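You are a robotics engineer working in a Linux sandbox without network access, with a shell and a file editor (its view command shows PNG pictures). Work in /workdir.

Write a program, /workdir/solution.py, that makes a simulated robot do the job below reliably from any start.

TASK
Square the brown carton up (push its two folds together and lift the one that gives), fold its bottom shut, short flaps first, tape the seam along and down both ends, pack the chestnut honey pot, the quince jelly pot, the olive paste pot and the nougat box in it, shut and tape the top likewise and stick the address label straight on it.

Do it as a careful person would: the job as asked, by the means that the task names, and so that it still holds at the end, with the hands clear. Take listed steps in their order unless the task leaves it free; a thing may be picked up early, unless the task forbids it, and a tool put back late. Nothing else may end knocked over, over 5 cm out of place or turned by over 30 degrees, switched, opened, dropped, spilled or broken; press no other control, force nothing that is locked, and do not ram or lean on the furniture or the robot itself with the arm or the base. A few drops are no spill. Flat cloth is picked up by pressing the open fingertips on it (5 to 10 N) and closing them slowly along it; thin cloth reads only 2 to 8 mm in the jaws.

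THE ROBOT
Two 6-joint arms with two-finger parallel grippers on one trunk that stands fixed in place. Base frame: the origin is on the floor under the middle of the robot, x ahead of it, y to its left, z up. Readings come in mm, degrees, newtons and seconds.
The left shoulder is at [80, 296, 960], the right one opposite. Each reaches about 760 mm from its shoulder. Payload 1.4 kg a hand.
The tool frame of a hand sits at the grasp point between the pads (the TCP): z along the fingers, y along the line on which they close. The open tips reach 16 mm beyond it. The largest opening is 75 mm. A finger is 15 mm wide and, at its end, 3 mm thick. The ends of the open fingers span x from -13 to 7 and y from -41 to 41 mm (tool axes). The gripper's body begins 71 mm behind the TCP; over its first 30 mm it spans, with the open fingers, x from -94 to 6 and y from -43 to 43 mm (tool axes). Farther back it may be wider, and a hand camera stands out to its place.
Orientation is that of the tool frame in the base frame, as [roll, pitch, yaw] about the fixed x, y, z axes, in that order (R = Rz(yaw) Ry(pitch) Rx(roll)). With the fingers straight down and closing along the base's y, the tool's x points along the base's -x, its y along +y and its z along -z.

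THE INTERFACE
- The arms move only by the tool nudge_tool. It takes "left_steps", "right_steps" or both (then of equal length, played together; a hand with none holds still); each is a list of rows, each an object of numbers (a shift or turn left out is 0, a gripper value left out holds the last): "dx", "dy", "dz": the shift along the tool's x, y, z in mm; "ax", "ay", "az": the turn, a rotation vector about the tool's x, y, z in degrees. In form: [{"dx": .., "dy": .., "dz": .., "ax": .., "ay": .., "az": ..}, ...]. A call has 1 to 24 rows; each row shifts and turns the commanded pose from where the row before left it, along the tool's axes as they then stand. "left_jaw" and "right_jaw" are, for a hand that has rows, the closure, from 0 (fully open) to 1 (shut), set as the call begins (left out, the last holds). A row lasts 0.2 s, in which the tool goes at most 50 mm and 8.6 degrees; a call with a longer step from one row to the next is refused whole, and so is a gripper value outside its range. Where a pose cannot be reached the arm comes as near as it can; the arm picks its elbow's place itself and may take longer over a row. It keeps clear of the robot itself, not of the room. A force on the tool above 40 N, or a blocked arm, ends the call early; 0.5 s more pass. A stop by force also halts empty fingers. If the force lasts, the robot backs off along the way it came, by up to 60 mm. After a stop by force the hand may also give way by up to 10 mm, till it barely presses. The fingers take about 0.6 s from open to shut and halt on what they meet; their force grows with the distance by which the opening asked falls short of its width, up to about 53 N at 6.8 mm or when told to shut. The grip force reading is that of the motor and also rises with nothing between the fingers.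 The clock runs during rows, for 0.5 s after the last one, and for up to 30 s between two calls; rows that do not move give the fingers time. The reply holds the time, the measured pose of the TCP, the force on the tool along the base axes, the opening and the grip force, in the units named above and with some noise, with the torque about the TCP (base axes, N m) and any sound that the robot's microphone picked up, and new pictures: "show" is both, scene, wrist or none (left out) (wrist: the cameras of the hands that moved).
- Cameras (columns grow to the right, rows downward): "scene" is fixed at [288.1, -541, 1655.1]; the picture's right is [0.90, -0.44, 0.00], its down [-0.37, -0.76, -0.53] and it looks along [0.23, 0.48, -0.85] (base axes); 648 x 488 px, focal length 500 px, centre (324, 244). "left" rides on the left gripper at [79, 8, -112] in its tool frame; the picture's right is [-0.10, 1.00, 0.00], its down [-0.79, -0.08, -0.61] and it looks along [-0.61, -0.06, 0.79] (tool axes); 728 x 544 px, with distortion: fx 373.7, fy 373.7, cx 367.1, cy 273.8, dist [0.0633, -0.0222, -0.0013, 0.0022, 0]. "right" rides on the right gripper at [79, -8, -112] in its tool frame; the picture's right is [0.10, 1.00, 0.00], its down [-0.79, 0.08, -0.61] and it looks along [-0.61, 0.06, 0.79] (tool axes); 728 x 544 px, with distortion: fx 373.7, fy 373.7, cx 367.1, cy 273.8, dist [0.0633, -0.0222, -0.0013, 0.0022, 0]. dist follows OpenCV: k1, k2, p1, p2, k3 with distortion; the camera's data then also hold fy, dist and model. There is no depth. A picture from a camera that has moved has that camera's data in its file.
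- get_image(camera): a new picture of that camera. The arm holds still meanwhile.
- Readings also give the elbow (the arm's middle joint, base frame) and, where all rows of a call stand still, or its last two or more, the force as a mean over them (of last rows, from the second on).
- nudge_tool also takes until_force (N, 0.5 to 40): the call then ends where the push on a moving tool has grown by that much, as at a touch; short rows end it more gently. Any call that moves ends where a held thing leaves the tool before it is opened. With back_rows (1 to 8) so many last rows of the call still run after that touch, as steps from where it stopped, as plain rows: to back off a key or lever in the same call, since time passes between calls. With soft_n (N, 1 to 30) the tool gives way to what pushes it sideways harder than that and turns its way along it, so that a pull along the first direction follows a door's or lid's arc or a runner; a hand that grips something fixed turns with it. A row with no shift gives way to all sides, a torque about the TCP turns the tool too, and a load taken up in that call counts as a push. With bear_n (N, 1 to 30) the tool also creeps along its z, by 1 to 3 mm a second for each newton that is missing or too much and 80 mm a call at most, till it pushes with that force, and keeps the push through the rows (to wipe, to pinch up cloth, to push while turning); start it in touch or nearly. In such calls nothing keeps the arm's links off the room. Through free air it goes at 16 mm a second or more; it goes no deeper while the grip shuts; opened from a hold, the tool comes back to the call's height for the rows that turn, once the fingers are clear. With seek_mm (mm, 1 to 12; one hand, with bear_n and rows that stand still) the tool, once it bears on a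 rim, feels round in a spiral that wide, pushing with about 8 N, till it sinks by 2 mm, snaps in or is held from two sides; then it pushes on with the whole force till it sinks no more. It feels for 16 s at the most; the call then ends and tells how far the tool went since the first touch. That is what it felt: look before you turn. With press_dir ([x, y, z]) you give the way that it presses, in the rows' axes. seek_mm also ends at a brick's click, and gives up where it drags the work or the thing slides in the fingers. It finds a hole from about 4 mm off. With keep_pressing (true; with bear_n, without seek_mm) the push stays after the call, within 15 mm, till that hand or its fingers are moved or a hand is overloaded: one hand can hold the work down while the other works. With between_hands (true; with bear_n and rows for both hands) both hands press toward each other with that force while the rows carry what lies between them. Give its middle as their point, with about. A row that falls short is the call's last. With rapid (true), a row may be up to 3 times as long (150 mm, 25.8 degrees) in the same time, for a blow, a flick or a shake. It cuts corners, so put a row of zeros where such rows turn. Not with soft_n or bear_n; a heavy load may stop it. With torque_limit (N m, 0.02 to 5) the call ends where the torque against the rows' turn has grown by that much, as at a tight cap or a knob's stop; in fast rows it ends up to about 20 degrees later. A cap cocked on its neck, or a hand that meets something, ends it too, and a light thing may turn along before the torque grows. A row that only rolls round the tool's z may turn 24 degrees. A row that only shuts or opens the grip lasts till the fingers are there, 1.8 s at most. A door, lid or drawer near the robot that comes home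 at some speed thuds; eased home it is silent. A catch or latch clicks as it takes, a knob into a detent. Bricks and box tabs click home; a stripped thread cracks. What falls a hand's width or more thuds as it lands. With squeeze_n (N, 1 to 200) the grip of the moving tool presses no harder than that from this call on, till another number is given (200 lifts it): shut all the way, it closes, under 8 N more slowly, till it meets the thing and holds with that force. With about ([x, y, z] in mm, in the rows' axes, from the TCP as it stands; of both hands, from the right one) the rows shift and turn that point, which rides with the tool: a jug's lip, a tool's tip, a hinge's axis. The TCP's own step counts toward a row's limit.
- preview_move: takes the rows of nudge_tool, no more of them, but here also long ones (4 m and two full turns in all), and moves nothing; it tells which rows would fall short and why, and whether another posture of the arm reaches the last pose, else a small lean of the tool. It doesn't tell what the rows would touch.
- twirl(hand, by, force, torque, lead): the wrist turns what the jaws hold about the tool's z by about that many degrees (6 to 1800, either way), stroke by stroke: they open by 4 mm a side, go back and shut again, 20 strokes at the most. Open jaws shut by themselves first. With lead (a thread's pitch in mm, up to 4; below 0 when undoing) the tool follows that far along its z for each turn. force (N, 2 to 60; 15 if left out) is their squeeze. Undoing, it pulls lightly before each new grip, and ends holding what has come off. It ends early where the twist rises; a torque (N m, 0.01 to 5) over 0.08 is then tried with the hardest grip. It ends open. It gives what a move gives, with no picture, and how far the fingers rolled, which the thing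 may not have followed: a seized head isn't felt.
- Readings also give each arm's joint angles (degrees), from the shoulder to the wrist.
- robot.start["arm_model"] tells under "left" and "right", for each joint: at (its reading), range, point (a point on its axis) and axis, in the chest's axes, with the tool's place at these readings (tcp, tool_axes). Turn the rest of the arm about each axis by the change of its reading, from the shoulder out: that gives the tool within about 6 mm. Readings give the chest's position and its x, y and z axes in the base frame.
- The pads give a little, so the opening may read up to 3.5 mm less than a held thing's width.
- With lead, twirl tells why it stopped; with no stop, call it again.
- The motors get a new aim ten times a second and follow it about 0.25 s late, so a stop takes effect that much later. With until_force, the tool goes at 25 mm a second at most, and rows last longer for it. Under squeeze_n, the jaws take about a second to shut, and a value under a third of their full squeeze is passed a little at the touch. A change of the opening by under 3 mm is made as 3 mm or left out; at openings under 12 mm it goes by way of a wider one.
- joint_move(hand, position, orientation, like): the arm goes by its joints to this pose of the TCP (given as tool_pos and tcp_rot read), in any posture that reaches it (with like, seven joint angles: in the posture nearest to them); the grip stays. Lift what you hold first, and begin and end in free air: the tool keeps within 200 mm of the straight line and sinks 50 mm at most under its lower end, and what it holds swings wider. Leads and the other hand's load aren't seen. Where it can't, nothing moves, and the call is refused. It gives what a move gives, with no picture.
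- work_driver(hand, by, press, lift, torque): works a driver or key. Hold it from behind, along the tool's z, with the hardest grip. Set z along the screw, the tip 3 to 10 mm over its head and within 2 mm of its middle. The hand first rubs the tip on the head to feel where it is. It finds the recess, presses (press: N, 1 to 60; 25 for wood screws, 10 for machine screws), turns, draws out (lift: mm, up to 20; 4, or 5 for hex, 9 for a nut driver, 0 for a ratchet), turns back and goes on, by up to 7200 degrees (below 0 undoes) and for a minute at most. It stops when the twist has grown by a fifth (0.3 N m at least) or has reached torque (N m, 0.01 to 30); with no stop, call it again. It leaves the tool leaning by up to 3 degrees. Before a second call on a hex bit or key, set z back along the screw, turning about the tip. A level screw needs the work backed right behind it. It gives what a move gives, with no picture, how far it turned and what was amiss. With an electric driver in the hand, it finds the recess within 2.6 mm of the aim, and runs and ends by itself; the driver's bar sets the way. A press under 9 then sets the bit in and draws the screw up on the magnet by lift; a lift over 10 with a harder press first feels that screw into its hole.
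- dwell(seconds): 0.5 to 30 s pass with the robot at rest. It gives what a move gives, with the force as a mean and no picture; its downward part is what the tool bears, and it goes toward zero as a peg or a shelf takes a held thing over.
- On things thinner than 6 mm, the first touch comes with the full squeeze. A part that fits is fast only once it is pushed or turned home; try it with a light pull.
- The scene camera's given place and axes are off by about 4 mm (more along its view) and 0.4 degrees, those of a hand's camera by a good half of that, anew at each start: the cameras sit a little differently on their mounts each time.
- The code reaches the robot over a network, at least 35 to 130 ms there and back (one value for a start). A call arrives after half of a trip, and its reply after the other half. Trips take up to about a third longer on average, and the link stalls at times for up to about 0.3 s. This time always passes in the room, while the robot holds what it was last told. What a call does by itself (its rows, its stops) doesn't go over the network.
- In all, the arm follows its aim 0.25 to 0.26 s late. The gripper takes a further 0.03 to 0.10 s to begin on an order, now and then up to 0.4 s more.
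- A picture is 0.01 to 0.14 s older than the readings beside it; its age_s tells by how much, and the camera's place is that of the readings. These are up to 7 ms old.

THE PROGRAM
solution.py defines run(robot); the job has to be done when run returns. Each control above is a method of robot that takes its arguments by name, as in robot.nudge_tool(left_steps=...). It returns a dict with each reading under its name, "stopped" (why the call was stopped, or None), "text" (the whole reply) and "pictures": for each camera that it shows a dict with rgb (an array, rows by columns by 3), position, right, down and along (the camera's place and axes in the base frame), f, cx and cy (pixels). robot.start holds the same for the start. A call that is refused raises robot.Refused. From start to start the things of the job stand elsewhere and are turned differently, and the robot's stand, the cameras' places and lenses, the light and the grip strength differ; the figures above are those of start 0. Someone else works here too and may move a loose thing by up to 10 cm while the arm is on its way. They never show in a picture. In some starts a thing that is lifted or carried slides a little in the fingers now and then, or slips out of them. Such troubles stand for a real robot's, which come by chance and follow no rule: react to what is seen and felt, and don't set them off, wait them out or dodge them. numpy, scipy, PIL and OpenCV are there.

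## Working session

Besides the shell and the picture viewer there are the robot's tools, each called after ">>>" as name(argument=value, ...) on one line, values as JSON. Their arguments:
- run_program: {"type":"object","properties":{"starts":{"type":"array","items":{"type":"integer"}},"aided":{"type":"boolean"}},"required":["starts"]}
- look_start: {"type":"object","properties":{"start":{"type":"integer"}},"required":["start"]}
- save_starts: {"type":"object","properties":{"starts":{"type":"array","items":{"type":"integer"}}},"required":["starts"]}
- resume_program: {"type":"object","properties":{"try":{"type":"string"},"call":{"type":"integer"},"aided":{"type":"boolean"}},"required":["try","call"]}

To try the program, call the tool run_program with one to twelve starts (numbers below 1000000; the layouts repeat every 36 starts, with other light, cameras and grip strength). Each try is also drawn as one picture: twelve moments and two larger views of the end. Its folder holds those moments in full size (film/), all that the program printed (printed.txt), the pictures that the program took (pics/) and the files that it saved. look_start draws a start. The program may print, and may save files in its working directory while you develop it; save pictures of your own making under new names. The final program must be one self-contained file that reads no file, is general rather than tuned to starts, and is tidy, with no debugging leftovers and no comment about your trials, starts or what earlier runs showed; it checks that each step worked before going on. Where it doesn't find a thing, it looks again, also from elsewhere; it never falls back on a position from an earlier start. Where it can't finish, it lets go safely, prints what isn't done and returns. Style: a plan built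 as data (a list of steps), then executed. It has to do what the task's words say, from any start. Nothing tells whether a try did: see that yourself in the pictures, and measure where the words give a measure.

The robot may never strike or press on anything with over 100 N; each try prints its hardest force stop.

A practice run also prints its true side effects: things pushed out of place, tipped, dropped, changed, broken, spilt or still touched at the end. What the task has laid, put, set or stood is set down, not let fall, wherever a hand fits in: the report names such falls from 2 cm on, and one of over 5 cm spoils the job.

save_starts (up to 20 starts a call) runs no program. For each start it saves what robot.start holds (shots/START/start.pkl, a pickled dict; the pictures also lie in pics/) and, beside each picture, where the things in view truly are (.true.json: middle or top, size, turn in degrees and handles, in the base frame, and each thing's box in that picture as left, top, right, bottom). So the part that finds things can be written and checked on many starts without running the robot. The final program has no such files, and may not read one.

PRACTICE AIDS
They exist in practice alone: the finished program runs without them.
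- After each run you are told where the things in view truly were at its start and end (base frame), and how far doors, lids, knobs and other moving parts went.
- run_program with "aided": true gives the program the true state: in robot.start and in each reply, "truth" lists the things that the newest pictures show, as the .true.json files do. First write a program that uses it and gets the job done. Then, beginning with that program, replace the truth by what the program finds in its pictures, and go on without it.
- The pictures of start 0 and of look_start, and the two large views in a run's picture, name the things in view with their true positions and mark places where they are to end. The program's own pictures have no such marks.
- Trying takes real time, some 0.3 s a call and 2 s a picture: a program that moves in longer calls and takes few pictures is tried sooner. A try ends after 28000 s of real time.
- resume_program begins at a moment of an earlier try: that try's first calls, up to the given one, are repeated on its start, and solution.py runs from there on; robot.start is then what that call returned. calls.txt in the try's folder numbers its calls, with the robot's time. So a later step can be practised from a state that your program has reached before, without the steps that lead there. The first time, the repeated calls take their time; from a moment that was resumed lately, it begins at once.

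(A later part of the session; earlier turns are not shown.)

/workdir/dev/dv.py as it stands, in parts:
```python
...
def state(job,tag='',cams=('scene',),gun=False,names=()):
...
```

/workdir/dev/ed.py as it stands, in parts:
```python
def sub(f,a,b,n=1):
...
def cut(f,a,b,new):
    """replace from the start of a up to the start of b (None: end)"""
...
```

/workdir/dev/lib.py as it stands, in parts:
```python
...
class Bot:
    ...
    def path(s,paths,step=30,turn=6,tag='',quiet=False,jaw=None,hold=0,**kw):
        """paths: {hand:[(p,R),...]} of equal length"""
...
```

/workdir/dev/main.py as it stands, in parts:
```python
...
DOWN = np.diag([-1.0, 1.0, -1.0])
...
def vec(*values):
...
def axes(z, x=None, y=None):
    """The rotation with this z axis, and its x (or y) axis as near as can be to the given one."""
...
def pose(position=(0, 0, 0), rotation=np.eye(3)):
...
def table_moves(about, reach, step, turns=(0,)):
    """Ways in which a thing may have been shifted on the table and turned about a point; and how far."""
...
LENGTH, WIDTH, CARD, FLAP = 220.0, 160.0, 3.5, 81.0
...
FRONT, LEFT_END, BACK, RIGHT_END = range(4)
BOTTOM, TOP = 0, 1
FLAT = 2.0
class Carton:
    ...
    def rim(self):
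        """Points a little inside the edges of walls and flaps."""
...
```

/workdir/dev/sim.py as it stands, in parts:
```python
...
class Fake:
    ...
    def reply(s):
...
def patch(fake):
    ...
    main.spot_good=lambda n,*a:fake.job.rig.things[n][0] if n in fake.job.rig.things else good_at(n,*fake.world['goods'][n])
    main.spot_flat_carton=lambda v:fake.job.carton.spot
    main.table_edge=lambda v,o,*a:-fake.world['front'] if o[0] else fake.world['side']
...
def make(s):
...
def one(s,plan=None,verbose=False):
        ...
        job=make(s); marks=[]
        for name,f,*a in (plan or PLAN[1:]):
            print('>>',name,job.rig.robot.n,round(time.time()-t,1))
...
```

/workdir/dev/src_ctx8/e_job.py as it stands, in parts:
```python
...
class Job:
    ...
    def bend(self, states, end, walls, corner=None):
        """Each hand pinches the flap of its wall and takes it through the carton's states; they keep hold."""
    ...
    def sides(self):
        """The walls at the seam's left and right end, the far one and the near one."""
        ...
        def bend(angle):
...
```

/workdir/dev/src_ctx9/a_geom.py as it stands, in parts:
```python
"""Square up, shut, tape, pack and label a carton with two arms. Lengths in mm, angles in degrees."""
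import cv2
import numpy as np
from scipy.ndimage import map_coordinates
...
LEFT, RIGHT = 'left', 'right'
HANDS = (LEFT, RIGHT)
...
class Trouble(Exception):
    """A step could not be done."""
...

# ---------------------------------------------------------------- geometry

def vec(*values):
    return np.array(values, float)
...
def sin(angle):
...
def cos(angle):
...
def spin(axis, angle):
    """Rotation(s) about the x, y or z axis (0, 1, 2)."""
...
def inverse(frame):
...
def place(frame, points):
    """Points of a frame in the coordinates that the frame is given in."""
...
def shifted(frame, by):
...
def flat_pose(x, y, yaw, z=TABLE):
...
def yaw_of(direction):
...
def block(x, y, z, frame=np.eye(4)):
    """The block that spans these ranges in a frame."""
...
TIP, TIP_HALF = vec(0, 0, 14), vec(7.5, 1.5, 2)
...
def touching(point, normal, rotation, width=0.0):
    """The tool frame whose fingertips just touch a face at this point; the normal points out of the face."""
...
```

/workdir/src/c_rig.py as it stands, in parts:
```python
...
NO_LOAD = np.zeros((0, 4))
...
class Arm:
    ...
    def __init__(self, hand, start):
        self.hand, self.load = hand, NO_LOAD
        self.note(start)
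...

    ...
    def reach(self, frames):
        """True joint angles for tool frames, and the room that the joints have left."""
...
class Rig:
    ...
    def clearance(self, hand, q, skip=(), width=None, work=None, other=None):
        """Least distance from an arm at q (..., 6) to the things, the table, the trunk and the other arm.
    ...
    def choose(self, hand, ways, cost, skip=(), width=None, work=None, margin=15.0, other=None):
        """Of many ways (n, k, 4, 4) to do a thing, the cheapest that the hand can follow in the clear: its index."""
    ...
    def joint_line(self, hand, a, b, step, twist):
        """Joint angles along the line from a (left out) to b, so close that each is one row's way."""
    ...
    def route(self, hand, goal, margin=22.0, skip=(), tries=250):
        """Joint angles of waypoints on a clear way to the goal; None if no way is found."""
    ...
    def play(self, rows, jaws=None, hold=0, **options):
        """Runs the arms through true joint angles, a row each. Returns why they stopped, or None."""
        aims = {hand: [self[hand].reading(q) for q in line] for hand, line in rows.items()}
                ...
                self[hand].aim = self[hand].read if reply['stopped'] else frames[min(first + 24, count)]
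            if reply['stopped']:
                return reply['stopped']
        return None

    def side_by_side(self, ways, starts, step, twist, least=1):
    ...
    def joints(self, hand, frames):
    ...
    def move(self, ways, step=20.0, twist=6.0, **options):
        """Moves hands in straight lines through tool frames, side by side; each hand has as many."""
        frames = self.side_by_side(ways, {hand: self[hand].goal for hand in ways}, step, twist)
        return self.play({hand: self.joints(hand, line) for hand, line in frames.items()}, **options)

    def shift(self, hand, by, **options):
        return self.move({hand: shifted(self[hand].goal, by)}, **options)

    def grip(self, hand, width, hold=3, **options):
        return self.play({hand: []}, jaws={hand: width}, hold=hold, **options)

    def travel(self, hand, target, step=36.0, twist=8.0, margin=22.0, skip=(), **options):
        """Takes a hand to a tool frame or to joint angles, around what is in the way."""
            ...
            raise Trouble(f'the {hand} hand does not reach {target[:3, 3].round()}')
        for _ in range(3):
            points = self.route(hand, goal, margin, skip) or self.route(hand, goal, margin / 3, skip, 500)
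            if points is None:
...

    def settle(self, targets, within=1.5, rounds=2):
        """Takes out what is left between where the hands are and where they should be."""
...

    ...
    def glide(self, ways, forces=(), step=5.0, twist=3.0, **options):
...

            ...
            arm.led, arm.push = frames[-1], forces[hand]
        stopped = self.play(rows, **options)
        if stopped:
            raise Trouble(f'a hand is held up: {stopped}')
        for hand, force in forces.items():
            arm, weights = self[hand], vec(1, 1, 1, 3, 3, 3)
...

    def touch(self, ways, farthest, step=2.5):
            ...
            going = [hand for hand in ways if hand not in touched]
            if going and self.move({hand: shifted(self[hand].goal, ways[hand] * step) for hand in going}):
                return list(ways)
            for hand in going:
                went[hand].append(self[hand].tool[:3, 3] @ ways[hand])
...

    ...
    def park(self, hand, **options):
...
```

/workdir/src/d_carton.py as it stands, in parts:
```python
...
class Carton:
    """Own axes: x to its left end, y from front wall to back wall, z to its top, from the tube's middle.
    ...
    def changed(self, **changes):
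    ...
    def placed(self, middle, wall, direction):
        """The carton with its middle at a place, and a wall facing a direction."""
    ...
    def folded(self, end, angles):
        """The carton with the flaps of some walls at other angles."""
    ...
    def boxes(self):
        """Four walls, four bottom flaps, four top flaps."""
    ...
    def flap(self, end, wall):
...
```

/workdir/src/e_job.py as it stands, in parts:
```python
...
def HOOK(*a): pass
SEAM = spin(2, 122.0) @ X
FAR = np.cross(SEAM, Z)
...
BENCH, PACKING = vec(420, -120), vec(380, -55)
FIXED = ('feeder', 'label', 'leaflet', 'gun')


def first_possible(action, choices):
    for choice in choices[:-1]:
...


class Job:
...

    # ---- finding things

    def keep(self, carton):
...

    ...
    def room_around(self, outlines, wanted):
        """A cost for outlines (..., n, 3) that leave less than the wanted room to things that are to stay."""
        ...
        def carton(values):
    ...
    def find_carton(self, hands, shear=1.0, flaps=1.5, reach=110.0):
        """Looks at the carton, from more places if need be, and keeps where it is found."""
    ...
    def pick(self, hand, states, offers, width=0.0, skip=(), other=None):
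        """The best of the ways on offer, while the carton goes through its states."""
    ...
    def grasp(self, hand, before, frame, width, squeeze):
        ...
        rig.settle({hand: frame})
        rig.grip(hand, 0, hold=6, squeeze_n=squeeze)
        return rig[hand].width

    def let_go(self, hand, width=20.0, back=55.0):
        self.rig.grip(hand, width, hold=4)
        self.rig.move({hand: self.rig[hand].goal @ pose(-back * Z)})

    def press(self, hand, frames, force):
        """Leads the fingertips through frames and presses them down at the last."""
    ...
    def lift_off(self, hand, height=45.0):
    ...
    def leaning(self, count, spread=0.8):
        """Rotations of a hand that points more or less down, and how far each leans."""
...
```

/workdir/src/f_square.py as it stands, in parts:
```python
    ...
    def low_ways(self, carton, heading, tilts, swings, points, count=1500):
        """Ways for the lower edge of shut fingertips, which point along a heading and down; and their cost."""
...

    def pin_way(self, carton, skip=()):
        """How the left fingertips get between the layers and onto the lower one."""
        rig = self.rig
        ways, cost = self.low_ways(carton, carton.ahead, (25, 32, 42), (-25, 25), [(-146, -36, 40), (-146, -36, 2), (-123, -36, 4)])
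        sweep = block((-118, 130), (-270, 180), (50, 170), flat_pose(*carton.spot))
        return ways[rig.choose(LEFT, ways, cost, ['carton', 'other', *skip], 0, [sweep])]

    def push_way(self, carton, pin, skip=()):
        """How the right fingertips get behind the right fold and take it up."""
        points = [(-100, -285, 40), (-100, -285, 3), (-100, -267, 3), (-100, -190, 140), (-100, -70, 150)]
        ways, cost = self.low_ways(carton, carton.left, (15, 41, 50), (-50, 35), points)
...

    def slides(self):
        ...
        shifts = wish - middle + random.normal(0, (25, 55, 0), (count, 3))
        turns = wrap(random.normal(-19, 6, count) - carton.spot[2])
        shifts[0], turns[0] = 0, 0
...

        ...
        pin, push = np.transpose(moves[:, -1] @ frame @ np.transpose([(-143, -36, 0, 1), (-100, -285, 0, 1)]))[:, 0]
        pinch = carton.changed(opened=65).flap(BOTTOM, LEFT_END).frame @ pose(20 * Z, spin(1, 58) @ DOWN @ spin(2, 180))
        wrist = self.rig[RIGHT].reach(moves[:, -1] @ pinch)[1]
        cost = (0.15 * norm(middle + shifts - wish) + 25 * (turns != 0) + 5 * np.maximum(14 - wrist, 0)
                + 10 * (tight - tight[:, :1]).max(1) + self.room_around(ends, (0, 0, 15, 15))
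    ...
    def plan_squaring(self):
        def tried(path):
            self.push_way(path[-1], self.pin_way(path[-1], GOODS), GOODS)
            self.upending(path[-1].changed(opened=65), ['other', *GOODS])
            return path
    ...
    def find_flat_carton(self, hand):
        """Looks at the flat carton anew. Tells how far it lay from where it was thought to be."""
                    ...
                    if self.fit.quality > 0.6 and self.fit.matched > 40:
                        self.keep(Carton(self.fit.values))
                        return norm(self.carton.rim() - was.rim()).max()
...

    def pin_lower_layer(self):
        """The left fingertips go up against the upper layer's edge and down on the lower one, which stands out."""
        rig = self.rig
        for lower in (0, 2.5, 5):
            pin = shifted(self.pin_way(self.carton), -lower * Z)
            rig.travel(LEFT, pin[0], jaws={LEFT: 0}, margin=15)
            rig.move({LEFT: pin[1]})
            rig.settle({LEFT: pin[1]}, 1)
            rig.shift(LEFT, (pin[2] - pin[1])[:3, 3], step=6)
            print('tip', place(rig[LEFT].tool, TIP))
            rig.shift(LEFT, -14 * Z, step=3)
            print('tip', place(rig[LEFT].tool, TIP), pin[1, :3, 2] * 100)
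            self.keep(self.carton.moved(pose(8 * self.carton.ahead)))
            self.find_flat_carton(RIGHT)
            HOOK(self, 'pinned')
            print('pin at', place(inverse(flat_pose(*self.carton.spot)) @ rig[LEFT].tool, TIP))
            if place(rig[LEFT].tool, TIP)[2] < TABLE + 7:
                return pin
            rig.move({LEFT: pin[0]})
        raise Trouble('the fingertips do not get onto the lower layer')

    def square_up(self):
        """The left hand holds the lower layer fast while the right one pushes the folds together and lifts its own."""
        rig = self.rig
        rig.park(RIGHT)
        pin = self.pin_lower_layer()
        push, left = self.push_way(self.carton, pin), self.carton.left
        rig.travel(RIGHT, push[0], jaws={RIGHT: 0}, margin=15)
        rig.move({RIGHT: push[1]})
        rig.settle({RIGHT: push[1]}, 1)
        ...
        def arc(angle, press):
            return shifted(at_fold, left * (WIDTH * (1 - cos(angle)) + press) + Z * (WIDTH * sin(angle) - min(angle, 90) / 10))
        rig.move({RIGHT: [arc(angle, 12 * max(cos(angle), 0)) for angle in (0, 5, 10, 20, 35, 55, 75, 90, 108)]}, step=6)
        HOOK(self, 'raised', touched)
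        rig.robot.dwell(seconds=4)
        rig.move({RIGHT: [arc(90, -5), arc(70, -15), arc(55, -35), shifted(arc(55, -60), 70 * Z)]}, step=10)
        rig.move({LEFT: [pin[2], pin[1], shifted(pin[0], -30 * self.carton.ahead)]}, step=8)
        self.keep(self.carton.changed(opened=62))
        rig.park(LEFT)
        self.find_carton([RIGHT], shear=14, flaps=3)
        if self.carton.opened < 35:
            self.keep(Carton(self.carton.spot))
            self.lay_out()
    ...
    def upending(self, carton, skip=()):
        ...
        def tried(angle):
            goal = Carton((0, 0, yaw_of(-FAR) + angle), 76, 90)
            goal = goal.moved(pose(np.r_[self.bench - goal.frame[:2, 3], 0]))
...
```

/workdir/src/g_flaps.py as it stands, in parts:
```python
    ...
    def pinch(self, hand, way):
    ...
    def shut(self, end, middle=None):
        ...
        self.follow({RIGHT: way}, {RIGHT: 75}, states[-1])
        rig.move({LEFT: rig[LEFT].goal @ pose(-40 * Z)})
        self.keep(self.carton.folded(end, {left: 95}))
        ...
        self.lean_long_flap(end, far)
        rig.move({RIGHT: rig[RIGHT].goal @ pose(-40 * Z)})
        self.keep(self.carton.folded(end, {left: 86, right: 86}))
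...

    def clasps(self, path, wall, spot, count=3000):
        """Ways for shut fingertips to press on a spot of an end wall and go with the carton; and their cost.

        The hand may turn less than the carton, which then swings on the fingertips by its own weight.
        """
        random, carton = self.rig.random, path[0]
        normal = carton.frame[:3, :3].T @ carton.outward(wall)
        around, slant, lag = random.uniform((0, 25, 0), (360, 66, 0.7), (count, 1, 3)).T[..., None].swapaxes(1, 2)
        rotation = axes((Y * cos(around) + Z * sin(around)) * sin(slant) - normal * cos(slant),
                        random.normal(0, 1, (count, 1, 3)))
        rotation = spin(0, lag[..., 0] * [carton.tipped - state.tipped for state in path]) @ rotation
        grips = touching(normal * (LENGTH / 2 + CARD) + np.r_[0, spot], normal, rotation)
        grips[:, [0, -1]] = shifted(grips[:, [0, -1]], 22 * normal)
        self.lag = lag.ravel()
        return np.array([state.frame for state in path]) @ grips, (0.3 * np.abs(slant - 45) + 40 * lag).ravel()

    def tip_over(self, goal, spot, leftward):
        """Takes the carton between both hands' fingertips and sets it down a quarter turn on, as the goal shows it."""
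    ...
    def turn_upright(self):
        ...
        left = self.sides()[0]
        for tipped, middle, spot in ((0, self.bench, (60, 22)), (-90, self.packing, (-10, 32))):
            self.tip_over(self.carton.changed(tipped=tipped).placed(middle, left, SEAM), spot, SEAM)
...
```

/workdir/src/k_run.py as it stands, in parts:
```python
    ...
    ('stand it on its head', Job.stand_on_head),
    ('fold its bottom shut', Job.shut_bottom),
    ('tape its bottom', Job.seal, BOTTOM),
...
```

```bash
cd /workdir; python - <<'E'
import sys; sys.path.insert(0,'dev')
from ed import *
cut('f_square.py','    def pin_way','    def push_way','''    def pin_way(self, carton, skip=()):
        """How the left fingertips rub the upper layer's flap up by its edge, and get under it onto the lower layer."""
        rubbing = [(-46 - FLAP * cos(angle), 5.5 + FLAP * sin(angle)) for angle in (0, 10, 22, 36)]
        points = [(x, -25, z) for x, z in [(-146, 40), (-146, 5), *rubbing, (-146, 45), (-140, 11), (-121, 10)]]
        ways, cost = self.low_ways(carton, carton.ahead, (25, 32, 42), (-25, 25), points)
        sweep = block((-108, 130), (-270, 180), (75, 170), flat_pose(*carton.spot))
        return ways[self.rig.choose(LEFT, ways[:, [0, 1, -1]], cost, ['carton', 'other', *skip], 0, [sweep])]

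''')
cut('f_square.py','    def pin_lower_layer','    def square_up','''    def pin_lower_layer(self):
        """Gets the left fingertips onto the lower layer, while the right ones keep the carton from sliding."""
        rig, count = self.rig, 2000
        for higher in (0, -2, 2):
            frame, pin = flat_pose(*self.carton.spot), shifted(self.pin_way(self.carton), higher * Z)
            rotation, lean = self.leaning(count)
            spots = place(frame, rig.random.uniform((10, -70, 11), (45, -10, 11), (count, 3)))
            holds = np.stack([touching(spots + height * Z, Z, rotation) for height in (45, 0)], 1)
            hold = holds[rig.choose(RIGHT, holds, lean, ['carton'], 0, [], other=rig.joints(LEFT, pin[5:6]))]
            rig.travel(LEFT, pin[0], jaws={LEFT: 0}, margin=15)
            rig.travel(RIGHT, hold[0], jaws={RIGHT: 0}, margin=15)
            self.press(RIGHT, hold, 12)
            rig.move({LEFT: pin[1]})
            rig.settle({LEFT: pin[1]}, 1)
            print('tip', place(inverse(frame) @ rig[LEFT].tool, TIP), pin[1, :3, 2] * 100)
            rig.move({LEFT: shifted(pin[2:], (rig[LEFT].goal - pin[1])[:3, 3])}, step=6)
            rig.shift(LEFT, -22 * Z, step=4)
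            self.lift_off(RIGHT)
            self.keep(self.carton.folded(BOTTOM, {LEFT_END: RAISED}))
            self.find_flat_carton(RIGHT)
            HOOK(self, 'pinned')
            inside, _, height = place(inverse(flat_pose(*self.carton.spot)) @ rig[LEFT].tool, TIP)
            print('pin at', inside, _, height)
            if -125 < inside < -90 and height < 7:
                return pin
            rig.move({LEFT: pin[[-2, 0]]})
        raise Trouble('the fingertips do not get onto the lower layer')

''')
sub('f_square.py','arc(angle, 12 * max','arc(angle, 6 * max')
sub('f_square.py','[pin[2], pin[1], shifted(pin[0]','[pin[-1], pin[-2], shifted(pin[0]')
sub('f_square.py','self.keep(Carton(self.fit.values))','self.keep(was.changed(spot=self.fit.values, opened=FLAT))')
sub('f_square.py','self.keep(Carton(self.carton.spot))','self.keep(self.carton.changed(opened=FLAT))')
sub('f_square.py','self.find_carton([RIGHT], shear=14, flaps=3)','self.find_carton([RIGHT], shear=14, flaps=(3, 8, 3, 3))')
sub('f_square.py','carton.changed(opened=65).flap','squared(carton).flap')
sub('f_square.py','path[-1].changed(opened=65)','squared(path[-1])')
sub('f_square.py','self.keep(self.carton.changed(opened=62))','self.keep(squared(self.carton))')
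sub('f_square.py','random.normal(-19, 6, count)','random.normal(-12, 9, count)')
sub('f_square.py','yaw_of(-FAR) + angle), 76, 90)','yaw_of(-FAR) + angle), carton.opened + 14, 90, carton.flaps)')
sub('e_job.py',"FIXED = (","RAISED = -15.0\nFIXED = (")
sub('e_job.py',"def first_possible",'''def squared(carton):
    """How the flat carton will lie once it has been pushed open and has sprung back."""
    return carton.changed(opened=58).folded(BOTTOM, {LEFT_END: RAISED})


def first_possible''')
s=open('src/f_square.py').read()
open('src/f_square.py','w').write(s+'''
    def push_past_square(self, angle):
        """Both hands take the standing tube by its short flaps and push its folds together as far as an angle."""
        carton, (left, right) = self.carton, self.sides()[:2]

        def at(opened, middle):
            return carton.changed(opened=opened, flaps=np.zeros((2, 4))).placed(middle, left, spin(2, 0.6 * (opened - 90)) @ SEAM)
        moves, far = table_moves(np.r_[self.bench, 0], 90, 10)
        tight = self.room_around(at(angle, self.bench).rim() + moves[:, None, :3, 3], (20, 20, 30, 20))
        middle = self.bench + moves[np.argmin(far + 5 * tight), :2, 3]
        states = [carton] * 2 + [at(opened, middle) for opened in np.linspace(90, angle, 4)] + [at(88, self.bench)]
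        self.bend(states, BOTTOM, {LEFT: left, RIGHT: right})
        for hand in HANDS:
            self.let_go(hand, 30)
        self.rig.park(LEFT)
        self.find_carton([RIGHT], shear=8, flaps=4)

    def set_square(self):
        for angle in (135, 148, 155):
            if self.carton.opened < 78:
                first_possible(self.push_past_square, (angle, angle - 12, angle - 24))
        if abs(self.carton.opened - 90) > 16:
            raise Trouble('the tube does not stay square')
''')
sub('k_run.py',"    ('fold its bottom shut'","    ('push it on till it stays square', Job.set_square),\n    ('fold its bottom shut'")

# stops and recovery
sub('a_geom.py','''

# ---------------------------------------------------------------- geometry''','''

class Stopped(Trouble):
    """The robot ended a move early."""


# ---------------------------------------------------------------- geometry''')
sub('c_rig.py','''            if reply['stopped']:
                return reply['stopped']
        return None
''','''            if reply['stopped']:
                raise Stopped(reply['stopped'])
''')
sub('c_rig.py',' Returns why they stopped, or None.','')
sub('c_rig.py','        return self.play({hand: self.joints','        self.play({hand: self.joints')
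sub('c_rig.py','        return self.move({hand: shifted','        self.move({hand: shifted')
sub('c_rig.py','        return self.play({hand: []}','        self.play({hand: []}')
cut('c_rig.py','''        for _ in range(3):
            points = self.route''','    def settle','''        points = self.route(hand, goal, margin, skip) or self.route(hand, goal, margin / 3, skip, 800)
        if points is None:
            raise Trouble(f'no clear way for the {hand} hand')
        points = [arm.q_goal] + points
        self.play({hand: np.vstack([self.joint_line(hand, a, b, step, twist) for a, b in zip(points, points[1:])])}, **options)

''')
sub('c_rig.py','''        stopped = self.play(rows, **options)
        if stopped:
            raise Trouble(f'a hand is held up: {stopped}')
''','''        self.play(rows, **options)
''')
sub('c_rig.py','''            if going and self.move({hand: shifted(self[hand].goal, ways[hand] * step) for hand in going}):
                return list(ways)
''','''            if going:
                self.move({hand: shifted(self[hand].goal, ways[hand] * step) for hand in going})
''')
sub('c_rig.py','self.hand, self.load = hand, NO_LOAD','self.hand, self.load, self.taken_at = hand, NO_LOAD, None')
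sub('e_job.py','''        rig.grip(hand, 0, hold=6, squeeze_n=squeeze)
''','''        rig.grip(hand, 0, hold=6, squeeze_n=squeeze)
        rig[hand].taken_at = frame
''')
sub('e_job.py','    # ---- finding things\n','''    def attempt(self, step, *arguments):
        """Does a step; where it goes wrong, lets go and begins it anew."""
        for left in reversed(range(ATTEMPTS)):
            try:
                return step(self, *arguments)
            except Trouble as trouble:
                print('RETRY', trouble)
                self.stand_back()
                if not left:
                    raise

    def stand_back(self):
        """Sets down what the hands carry, lets go and takes them out of the way."""
        for action in (self.put_back, self.release, self.rig.park):
            for hand in (RIGHT, LEFT):
                with suppress(Trouble, self.rig.robot.Refused):
                    action(hand)

    def put_back(self, hand):
        rig, arm = self.rig, self.rig[hand]
        if len(arm.load) and arm.width > 1.2:
            rig.travel(hand, shifted(arm.taken_at, 70 * Z), step=25, twist=6)
            rig.move({hand: arm.taken_at}, step=6)
        arm.load = NO_LOAD

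    def release(self, hand):
        arm = self.rig[hand]
        if not len(arm.load) and self.rig.clearance(hand, arm.q) < 5:
            self.let_go(hand, min(arm.width + 12, 75), 45)

    # ---- finding things
''')
sub('e_job.py',"RAISED = ","ATTEMPTS = 3\nRAISED = ")
sub('a_geom.py','import cv2\n','from contextlib import suppress\n\nimport cv2\n')
sub('/workdir/dev/sim.py',"    main.spot_flat_carton=","    main.HOOK=lambda *a:None\n    main.spot_flat_carton=")
E
python dev/build.py; cd dev; export OMP_NUM_THREADS=1 OPENBLAS_NUM_THREADS=1; sed -i 's/(plan or PLAN\[1:\])/(plan or PLAN[1:int(os.environ.get("UNTIL",99))])/' sim.py; UNTIL=6 timeout 550 python sim.py | cut -c1-170
```

```text
0 push it on till it stays square: the left hand has no room at [ 371.  -25. 1008.] @set_square/first_possible/push_past_square/bend/pick/_c [73c 637r 19p 4s aside1 b[ 42
1 push it on till it stays square: the left hand has no room at [ 385.  -26. 1011.] @set_square/first_possible/push_past_square/bend/pick/_c [63c 593r 17p 5s aside0 b[ 42
2 push it on till it stays square: the left hand has no room at [439. -28. 988.] @set_square/first_possible/push_past_square/bend/pick/_c [99c 832r 23p 5s aside3 b[ 420 -
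3 push it on till it stays square: the left hand has no room at [ 334.  -24. 1011.] @set_square/first_possible/push_past_square/bend/pick/_c [63c 560r 17p 5s aside0 b[ 42
4 push it on till it stays square: the left hand has no room at [365. -25. 984.] @set_square/first_possible/push_past_square/bend/pick/_c [99c 799r 23p 5s aside3 b[ 420 -
5 push it on till it stays square: the left hand has no room at [333. -24. 984.] @set_square/first_possible/push_past_square/bend/pick/_c [75c 678r 19p 5s aside1 b[ 420 -
6 push it on till it stays square: the left hand does not reach [ 362.   -7. 1011.] @set_square/first_possible/push_past_square/let_go/move [95c 798r 21p 6s aside2 b[ 390
7 push it on till it stays square: the left hand has no room at [442. -28. 986.] @set_square/first_possible/push_past_square/bend/pick/_c [98c 790r 23p 6s aside3 b[ 420 -
8 push it on till it stays square: the left hand has no room at [ 387.  -26. 1011.] @set_square/first_possible/push_past_square/bend/pick/_c [73c 675r 19p 5s aside1 b[ 42
9 square the carton up: the right hand does not reach [ 362. -364.  932.] @square_up/move [82c 618r 19p 3s aside3 b[ 420 -120] p[380 -55]]
10 push it on till it stays square: the left hand has no room at [ 295.  -23. 1005.] @set_square/first_possible/push_past_square/bend/pick/_c [86c 765r 21p 5s aside2 b[ 4
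11 stand it on its head: the right hand has no room at [256.  55. 787.] @stand_on_head/upending/first_possible/tried/pick/_c [63c 525r 17p 8s aside1 b[ 420 -120] p[380 -5
12 push it on till it stays square: the left hand has no room at [ 347.  -24. 1002.] @set_square/first_possible/push_past_square/bend/pick/_c [97c 787r 23p 4s aside3 b[ 4
13 push it on till it stays square: the left hand has no room at [340. -24. 987.] @set_square/first_possible/push_past_square/bend/pick/_c [85c 717r 21p 4s aside2 b[ 420 
14 push it on till it stays square: the left hand has no room at [396. -26. 995.] @set_square/first_possible/push_past_square/bend/pick/_c [85c 717r 21p 4s aside2 b[ 420 
15 push it on till it stays square: the left hand has no room at [329. -24. 991.] @set_square/first_possible/push_past_square/bend/pick/_c [85c 758r 21p 5s aside2 b[ 420 
16 push it on till it stays square: the left hand has no room at [ 374.  -25. 1005.] @set_square/first_possible/push_past_square/bend/pick/_c [85c 734r 21p 5s aside2 b[ 4
17 push it on till it stays square: the left hand has no room at [ 327.  -24. 1004.] @set_square/first_possible/push_past_square/bend/pick/_c [97c 778r 23p 6s aside3 b[ 4
18 push it on till it stays square: the left hand has no room at [292. -23. 992.] @set_square/first_possible/push_past_square/bend/pick/_c [89c 775r 21p 5s aside2 b[ 420 
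19 push it on till it stays square: the left hand has no room at [ 336.  -40. 1001.] @set_square/first_possible/push_past_square/bend/pick/_c [87c 738r 21p 5s aside2 b[ 3
20 push it on till it stays square: the left hand has no room at [ 368.  -25. 1011.] @set_square/first_possible/push_past_square/bend/pick/_c [99c 811r 23p 4s aside3 b[ 4
21 push it on till it stays square: the left hand has no room at [ 297.  -23. 1010.] @set_square/first_possible/push_past_square/bend/pick/_c [85c 688r 21p 5s aside2 b[ 4
22 push it on till it stays square: the left hand has no room at [ 360.  -25. 1011.] @set_square/first_possible/push_past_square/bend/pick/_c [85c 700r 21p 4s aside2 b[ 4
23 square the carton up: the right hand does not reach [ 352. -370.  932.] @square_up/move [70c 560r 17p 3s aside2 b[ 420 -120] p[380 -55]]
24 push it on till it stays square: the left hand does not reach [ 357.  -27. 1011.] @set_square/first_possible/push_past_square/let_go/move [100c 893r 21p 7s aside2 b[ 3
25 push it on till it stays square: the left hand has no room at [ 346.  -24. 1011.] @set_square/first_possible/push_past_square/bend/pick/_c [85c 715r 21p 6s aside2 b[ 4
26 push it on till it stays square: the left hand has no room at [279. -22. 995.] @set_square/first_possible/push_past_square/bend/pick/_c [74c 629r 19p 5s aside1 b[ 420 
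27 push it on till it stays square: the left hand has no room at [301. -23. 998.] @set_square/first_possible/push_past_square/bend/pick/_c [98c 804r 23p 5s aside3 b[ 420 
28 push it on till it stays square: the left hand has no room at [ 366.  -25. 1011.] @set_square/first_possible/push_past_square/bend/pick/_c [76c 708r 19p 5s aside1 b[ 4
29 push it on till it stays square: the left hand has no room at [ 404.  -26. 1010.] @set_square/first_possible/push_past_square/bend/pick/_c [86c 733r 21p 6s aside2 b[ 4
30 push it on till it stays square: the left hand has no room at [ 404.  -25. 1011.] @set_square/first_possible/push_past_square/bend/pick/_c [62c 613r 17p 5s aside0 b[ 4
31 push it on till it stays square: the left hand has no room at [277. -22. 994.] @set_square/first_possible/push_past_square/bend/pick/_c [89c 761r 21p 6s aside2 b[ 420 
32 push it on till it stays square: the left hand has no room at [ 269.  -22. 1005.] @set_square/first_possible/push_past_square/bend/pick/_c [85c 704r 21p 5s aside2 b[ 4
33 push it on till it stays square: the left hand has no room at [381. -26. 992.] @set_square/first_possible/push_past_square/bend/pick/_c [97c 783r 23p 6s aside3 b[ 420 
34 push it on till it stays square: the left hand has no room at [357. -25. 987.] @set_square/first_possible/push_past_square/bend/pick/_c [86c 730r 21p 5s aside2 b[ 420 
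35 push it on till it stays square: the left hand has no room at [ 357.  -24. 1009.] @set_square/first_possible/push_past_square/bend/pick/_c [87c 756r 21p 3s aside2 b[ 4
```

```bash
cd /workdir; tail -7 /tmp/sim_5.txt | cut -c1-250; tail -3 /tmp/sim_6.txt | cut -c1-250; grep -h slide /tmp/sim_{0,1,2,3,4,5,9,11,23}.txt
```

```text
 WHY left reach 0 of 4000 per pt [ 998  931 1801  581  393 1367 1875]
  best room [-0.7 13.4  5.6  3.3  0.5 -2.6  5.8] [ 36.8  45.   46.6  90.6 106.5  96. ]
 WHY left reach 0 of 4000 per pt [1031  992 1815  934  219  557 1892]
  best room [ 0.2 13.9  5.8  4.1  2.1 -0.1  6. ] [ 37.7  44.1  48.1  88.1 106.9  89.5]
 WHY left reach 11 of 4000 per pt [ 956  931 1775 1252  630  243 1828]
  clear per pt [11 11 11 11 11 11 11]
  gaps [33.7  9.2  9.2  9.2  9.2  9.2  9.2] z [ 48.6  -1.7 -87.4] [ 41.8  24.9 -87.4] [(9, 'work', 7, 'pt', 3, 'ball', 38), (15, 'work', 4, 'pt', 5, 'ball', 42), (24, 'work', 6, 'pt', 1, 'ball', 26)]
  gaps [37.3  9.2  9.2  9.2  9.2  9.2  9.2] z [ 29.9  -1.  -95.4] [ 25.7  15.3 -95.4] [(9, 'work', 7, 'pt', 4, 'ball', 38), (10, 'work', 4, 'pt', 5, 'ball', 40), (51, 'work', 6, 'pt', 1, 'ball', 26)]
left [ 5.2  9.2 45.6] [373.6 -26.4 959.5] [ 35.   -1.2 -93.7] [ 30.1  17.9 -93.7]
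right [14.1  9.2 18.1] [ 399.3 -215.3  957.4] [ 16.5  25.  -95.4] [ 13.4   8.  -98.8]
slide [441. -71.  17.] [463.6 -24.2 -16.8] 35
slide [495. -92. -10.] [445.7 -74.6   1.8] 85
slide [ 445. -230.    0.] [ 468.8 -201.8  -11.9] 86
slide [ 395. -130.    0.] [ 466.6 -103.1   -8.8] 63
slide [ 395. -130.    0.] [ 464.2 -120.8  -11.9] 30
slide [368. -72.   5.] [510.9 -81.8 -35.1] 86
slide [ 485. -195.    7.] [450.5 -90.6   2.5] 63
slide [326. -43.  19.] [405.1 -21.2   3.3] 279
slide [ 446. -173.   28.] [426.6 -92.4   5.6] 91
```

```bash
cd /workdir; python - <<'E'
import sys; sys.path.insert(0,'dev')
from ed import *
cut('g_flaps.py','    def clasps','    def tip_over','''    def clasps(self, path, wall, spot, count=3000):
        """Ways for shut fingertips to press on a wall and go with the carton, beginning and ending clear; and their cost.

        The spot is given in the carton's axes, from the wall's middle. The hand may tip less than the carton,
        which then swings on the fingertips by its own weight.
        """
        random, frames = self.rig.random, np.array([state.boxes()[wall].frame for state in path])
        own_axes = frames[0, :3, :3].T @ path[0].frame[:3, :3]
        around, slant, lag = random.uniform((0, 25, 0), (360, 72, 0.7), (count, 1, 3)).T[..., None].swapaxes(1, 2)
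        rotation = axes((X * cos(around) + Z * sin(around)) * sin(slant) + Y * cos(slant), random.normal(0, 1, (count, 1, 3)))
        rotation = spin(1, own_axes[1, 0] * lag[..., 0] * [path[0].tipped - state.tipped for state in path]) @ rotation
        grips = touching(own_axes @ spot - CARD / 2 * Y, -Y, rotation)
        grips[:, [0, -1]] = shifted(grips[:, [0, -1]], -22 * Y)
        return frames @ grips, (0.3 * np.abs(slant - 45) + 40 * lag).ravel()

''')
sub('g_flaps.py','(0, self.bench, (60, 22)), (-90, self.packing, (-10, 32))','(0, self.bench, (0, 60, 22)), (-90, self.packing, (0, -10, 32))')
cut('f_square.py','    def push_past_square',None,'''    def push_past_square(self, angle, share):
        """The right hand holds its end of the standing tube; the left one pushes the opposite fold on toward it.

        The end walls turn by a share of the angle's change, the long walls by the rest.
        """
        rig, carton, (left, right, _, near) = self.rig, self.carton, self.sides()

        def at(opened, middle):
            sheared = carton.changed(opened=opened).folded(BOTTOM, {right: 0})
            return sheared.placed(middle, left, spin(2, share * (opened - 90)) @ SEAM)
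        moves, far = table_moves(np.r_[self.bench, 0], 110, 10)
        tight = self.room_around(at(angle, self.bench).rim() + moves[:, None, :3, 3], (25, 25, 30, 25))
        middle = self.bench + moves[np.argmin(far + 5 * tight), :2, 3]
        stages = np.linspace(np.r_[carton.opened, carton.frame[:2, 3]], np.r_[angle, middle], 6)[1:]
        states = [carton] * 2 + [at(stage[0], stage[1:]) for stage in stages] + [at(88, self.bench)]
        holding = self.pick(RIGHT, states, self.pinches(states, BOTTOM, right), 16, ['other'])
        pushing = self.pick(LEFT, states, self.clasps(states, near, (-85, 0, 25)), other=rig.joints(RIGHT, holding))
        self.pinch(RIGHT, holding)
        rig.travel(LEFT, pushing[0], jaws={LEFT: 0}, margin=15)
        rig.move({LEFT: pushing[1:-1], RIGHT: holding[1:-1]}, step=7, twist=3.5, hold=20)
        HOOK(self, 'past')
        rig.move({LEFT: pushing[-1], RIGHT: holding[-1]}, step=7, twist=3.5)
        self.keep(states[-1])
        self.let_go(RIGHT, 30)
        rig.park(LEFT)
        self.find_carton([RIGHT], shear=8, flaps=4)

    def set_square(self):
        for angle in (138, 150, 155):
            if self.carton.opened < 78:
                first_possible(lambda how: self.push_past_square(*how),
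                               [(angle - less, share) for less in (0, 15) for share in (0.4, 0.6, 0.2)])
        if abs(self.carton.opened - 90) > 16:
            raise Trouble('the tube does not stay square')
''')
sub('e_job.py','''        self.rig.grip(hand, width, hold=4)
        self.rig.move({hand: self.rig[hand].goal @ pose(-back * Z)})
''','''        self.rig.grip(hand, width, hold=4)
        self.rig.back_off(hand, back)
''')
sub('c_rig.py','    def grip(self','''    def back_off(self, hand, distance):
        """Draws a hand back along its fingers, as far as it reaches."""
        frames = self[hand].goal @ pose(np.outer(np.linspace(0, -distance, 12), Z))
        self.move({hand: frames[np.cumprod(self[hand].reach(frames[1:])[1] > 0).sum()]})

    def grip(self''')
sub('g_flaps.py','rig.move({LEFT: rig[LEFT].goal @ pose(-40 * Z)})','rig.back_off(LEFT, 40)')
sub('g_flaps.py','rig.move({RIGHT: rig[RIGHT].goal @ pose(-40 * Z)})','rig.back_off(RIGHT, 40)')
cut('f_square.py','        pinch = squared','        cost = (0.15','''        pinches = squared(carton).flap(BOTTOM, LEFT_END).frame @ pose(20 * Z, spin(1, vec(35, 47, 58)) @ DOWN @ spin(2, 180))
        wrist = self.rig[RIGHT].reach(moves[:, -1:] @ pinches)[1].max(1)
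''')
sub('f_square.py','(-100, -190, 140), (-100, -70, 150)]','(-100, -190, 140), (-100, -70, 150),\n                  (-100, -262, 170)]')
sub('f_square.py','shifted(arc(55, -60), 70 * Z)','shifted(arc(55, -60), 40 * Z)')
E
python dev/build.py; cd dev; export OMP_NUM_THREADS=1 OPENBLAS_NUM_THREADS=1; python - <<'E'
from sim import *
import io,contextlib
job=make(5); job.bench=BENCH; job.rig.things.pop('unknown'); VERBOSE[0]=False
for x in (400,450,500):
  for y in (-30,-100,-200):
    o=[]
    for yaw in (-30,-20,-10,0,10,20):
        try:
            with contextlib.redirect_stdout(io.StringIO()): w,_=job.upending(squared(Carton((x,y,yaw))),['other'])
            o.append(int(job.rig.chosen[0]))
        except Trouble: o.append(None)
    print(x,y,o)
E
```

```text
400 -30 [14, 47, 37, 23, None, None]
400 -100 [32, 46, 32, 17, None, None]
400 -200 [34, 27, 15, None, None, None]
450 -30 [18, 34, 36, 23, 10, None]
450 -100 [34, 34, 32, 17, 5, None]
450 -200 [34, 32, 20, 7, None, None]
500 -30 [22, 35, 29, 16, 8, None]
500 -100 [34, 35, 23, 14, None, None]
500 -200 [37, 24, 14, 5, None, None]
```

```bash
cd /workdir/dev; export OMP_NUM_THREADS=1 OPENBLAS_NUM_THREADS=1; UNTIL=6 timeout 550 python sim.py | grep -v ' ok ' | cut -c1-150;  for s in $(seq 0 35); do grep -h -m1 slide /tmp/sim_$s.txt | awk -F']' '{printf "%s]%s;", $2,$3}'; done | tr -s ' '; echo; for s in 0 5 9 24; do tail -2 /tmp/sim_$s.txt; done
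```

```text
11 stand it on its head: the right hand has no room at [256.  55. 787.] @stand_on_head/upending/first_possible/tried/pick/_c [62c 522r 17p 7s aside1 b
 [463.6 -24.2 -16.8] 35; [424.8 -63.3 9.1] 80; [ 467. -193.1 -8.6] 85; [ 466.6 -103.1 -8.8] 63; [ 464.2 -120.8 -11.9] 30; [510.9 -81.8 -35.1] 86; [463.7 -42.9 -9.1] 74; [ 462.6 -142.4 -18. ] 33; [468.7 -24. -2.5] 34; [452.8 -97.3 7.9] 44; [462.8 -5.7 -0.1] 149; [405.1 -21.2 3.3] 279; [ 479.1 -117.9 -20.9] 29; [ 479. -134.8 -22.1] 32; [477.6 -22.8 -8.6] 35; [ 464.9 -108. -18.9] 28; [461.2 -60. -3.2] 61; [476.2 -91.4 -15. ] 33; [465.9 -57.6 -5.7] 63; [ 462.1 -162.6 -3.1] 96; [483.2 -91.4 -24. ] 25; [ 473.7 -143.2 -18.6] 33; [458.4 -82.5 -0.6] 26; [ 430. -128. 7.5] 77; [ 446.7 -174.4 -4.4] 75; [ 459.8 -109.1 -4.4] 56; [480.4 -62.7 -22.1] 30; [ 486.4 -126.9 -24.8] 40; [479.8 -9.6 -11.8] 38; [445. -75.1 5.5] 57; [502.5 -89. -16.3] 25; [ 458.9 -103.7 -0.1] 66; [ 422.6 -112.8 4.2] 96; [ 465.1 -149.9 -3.1] 63; [ 473.8 -132. -12.1] 47; [501.1 -92. -17.1] 26;
right [14.4  9.2 18.2] [ 439.  -215.6  957.4] [ 18.2  24.9 -95.1] [ 14.9   9.  -98.5]
left [24.5 14.  17.3] [268.  -49.2 837.9] [ 57.2   8.9 -81.6] [ 57.7   4.1 -81.6]
right [14.3  9.2 18.3] [ 446.9 -215.9  957.4] [ 19.9  24.7 -94.8] [ 16.2   9.8 -98.2]
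left [33.1 12.9 16.6] [268.5 -47.9 837.7] [ 59.7   5.1 -80.1] [ 59.9   0.1 -80.1]
right [16.   9.2 18.3] [ 438.9 -215.6  957.4] [ 19.4  24.8 -94.9] [ 15.9   9.6 -98.3]
left [16.4 15.1 16.8] [269.  -49.4 837.6] [ 58.4  16.9 -79.4] [ 59.6  11.9 -79.4]
right [14.8  9.2 18.2] [ 400.4 -235.5  957.4] [ 16.8  25.  -95.4] [ 13.6   8.3 -98.7]
left [19.8  4.8 43.4] [232.8 -69.6 838.2] [ 53.9   8.3 -83.8] [ 54.4   3.7 -83.8]
```

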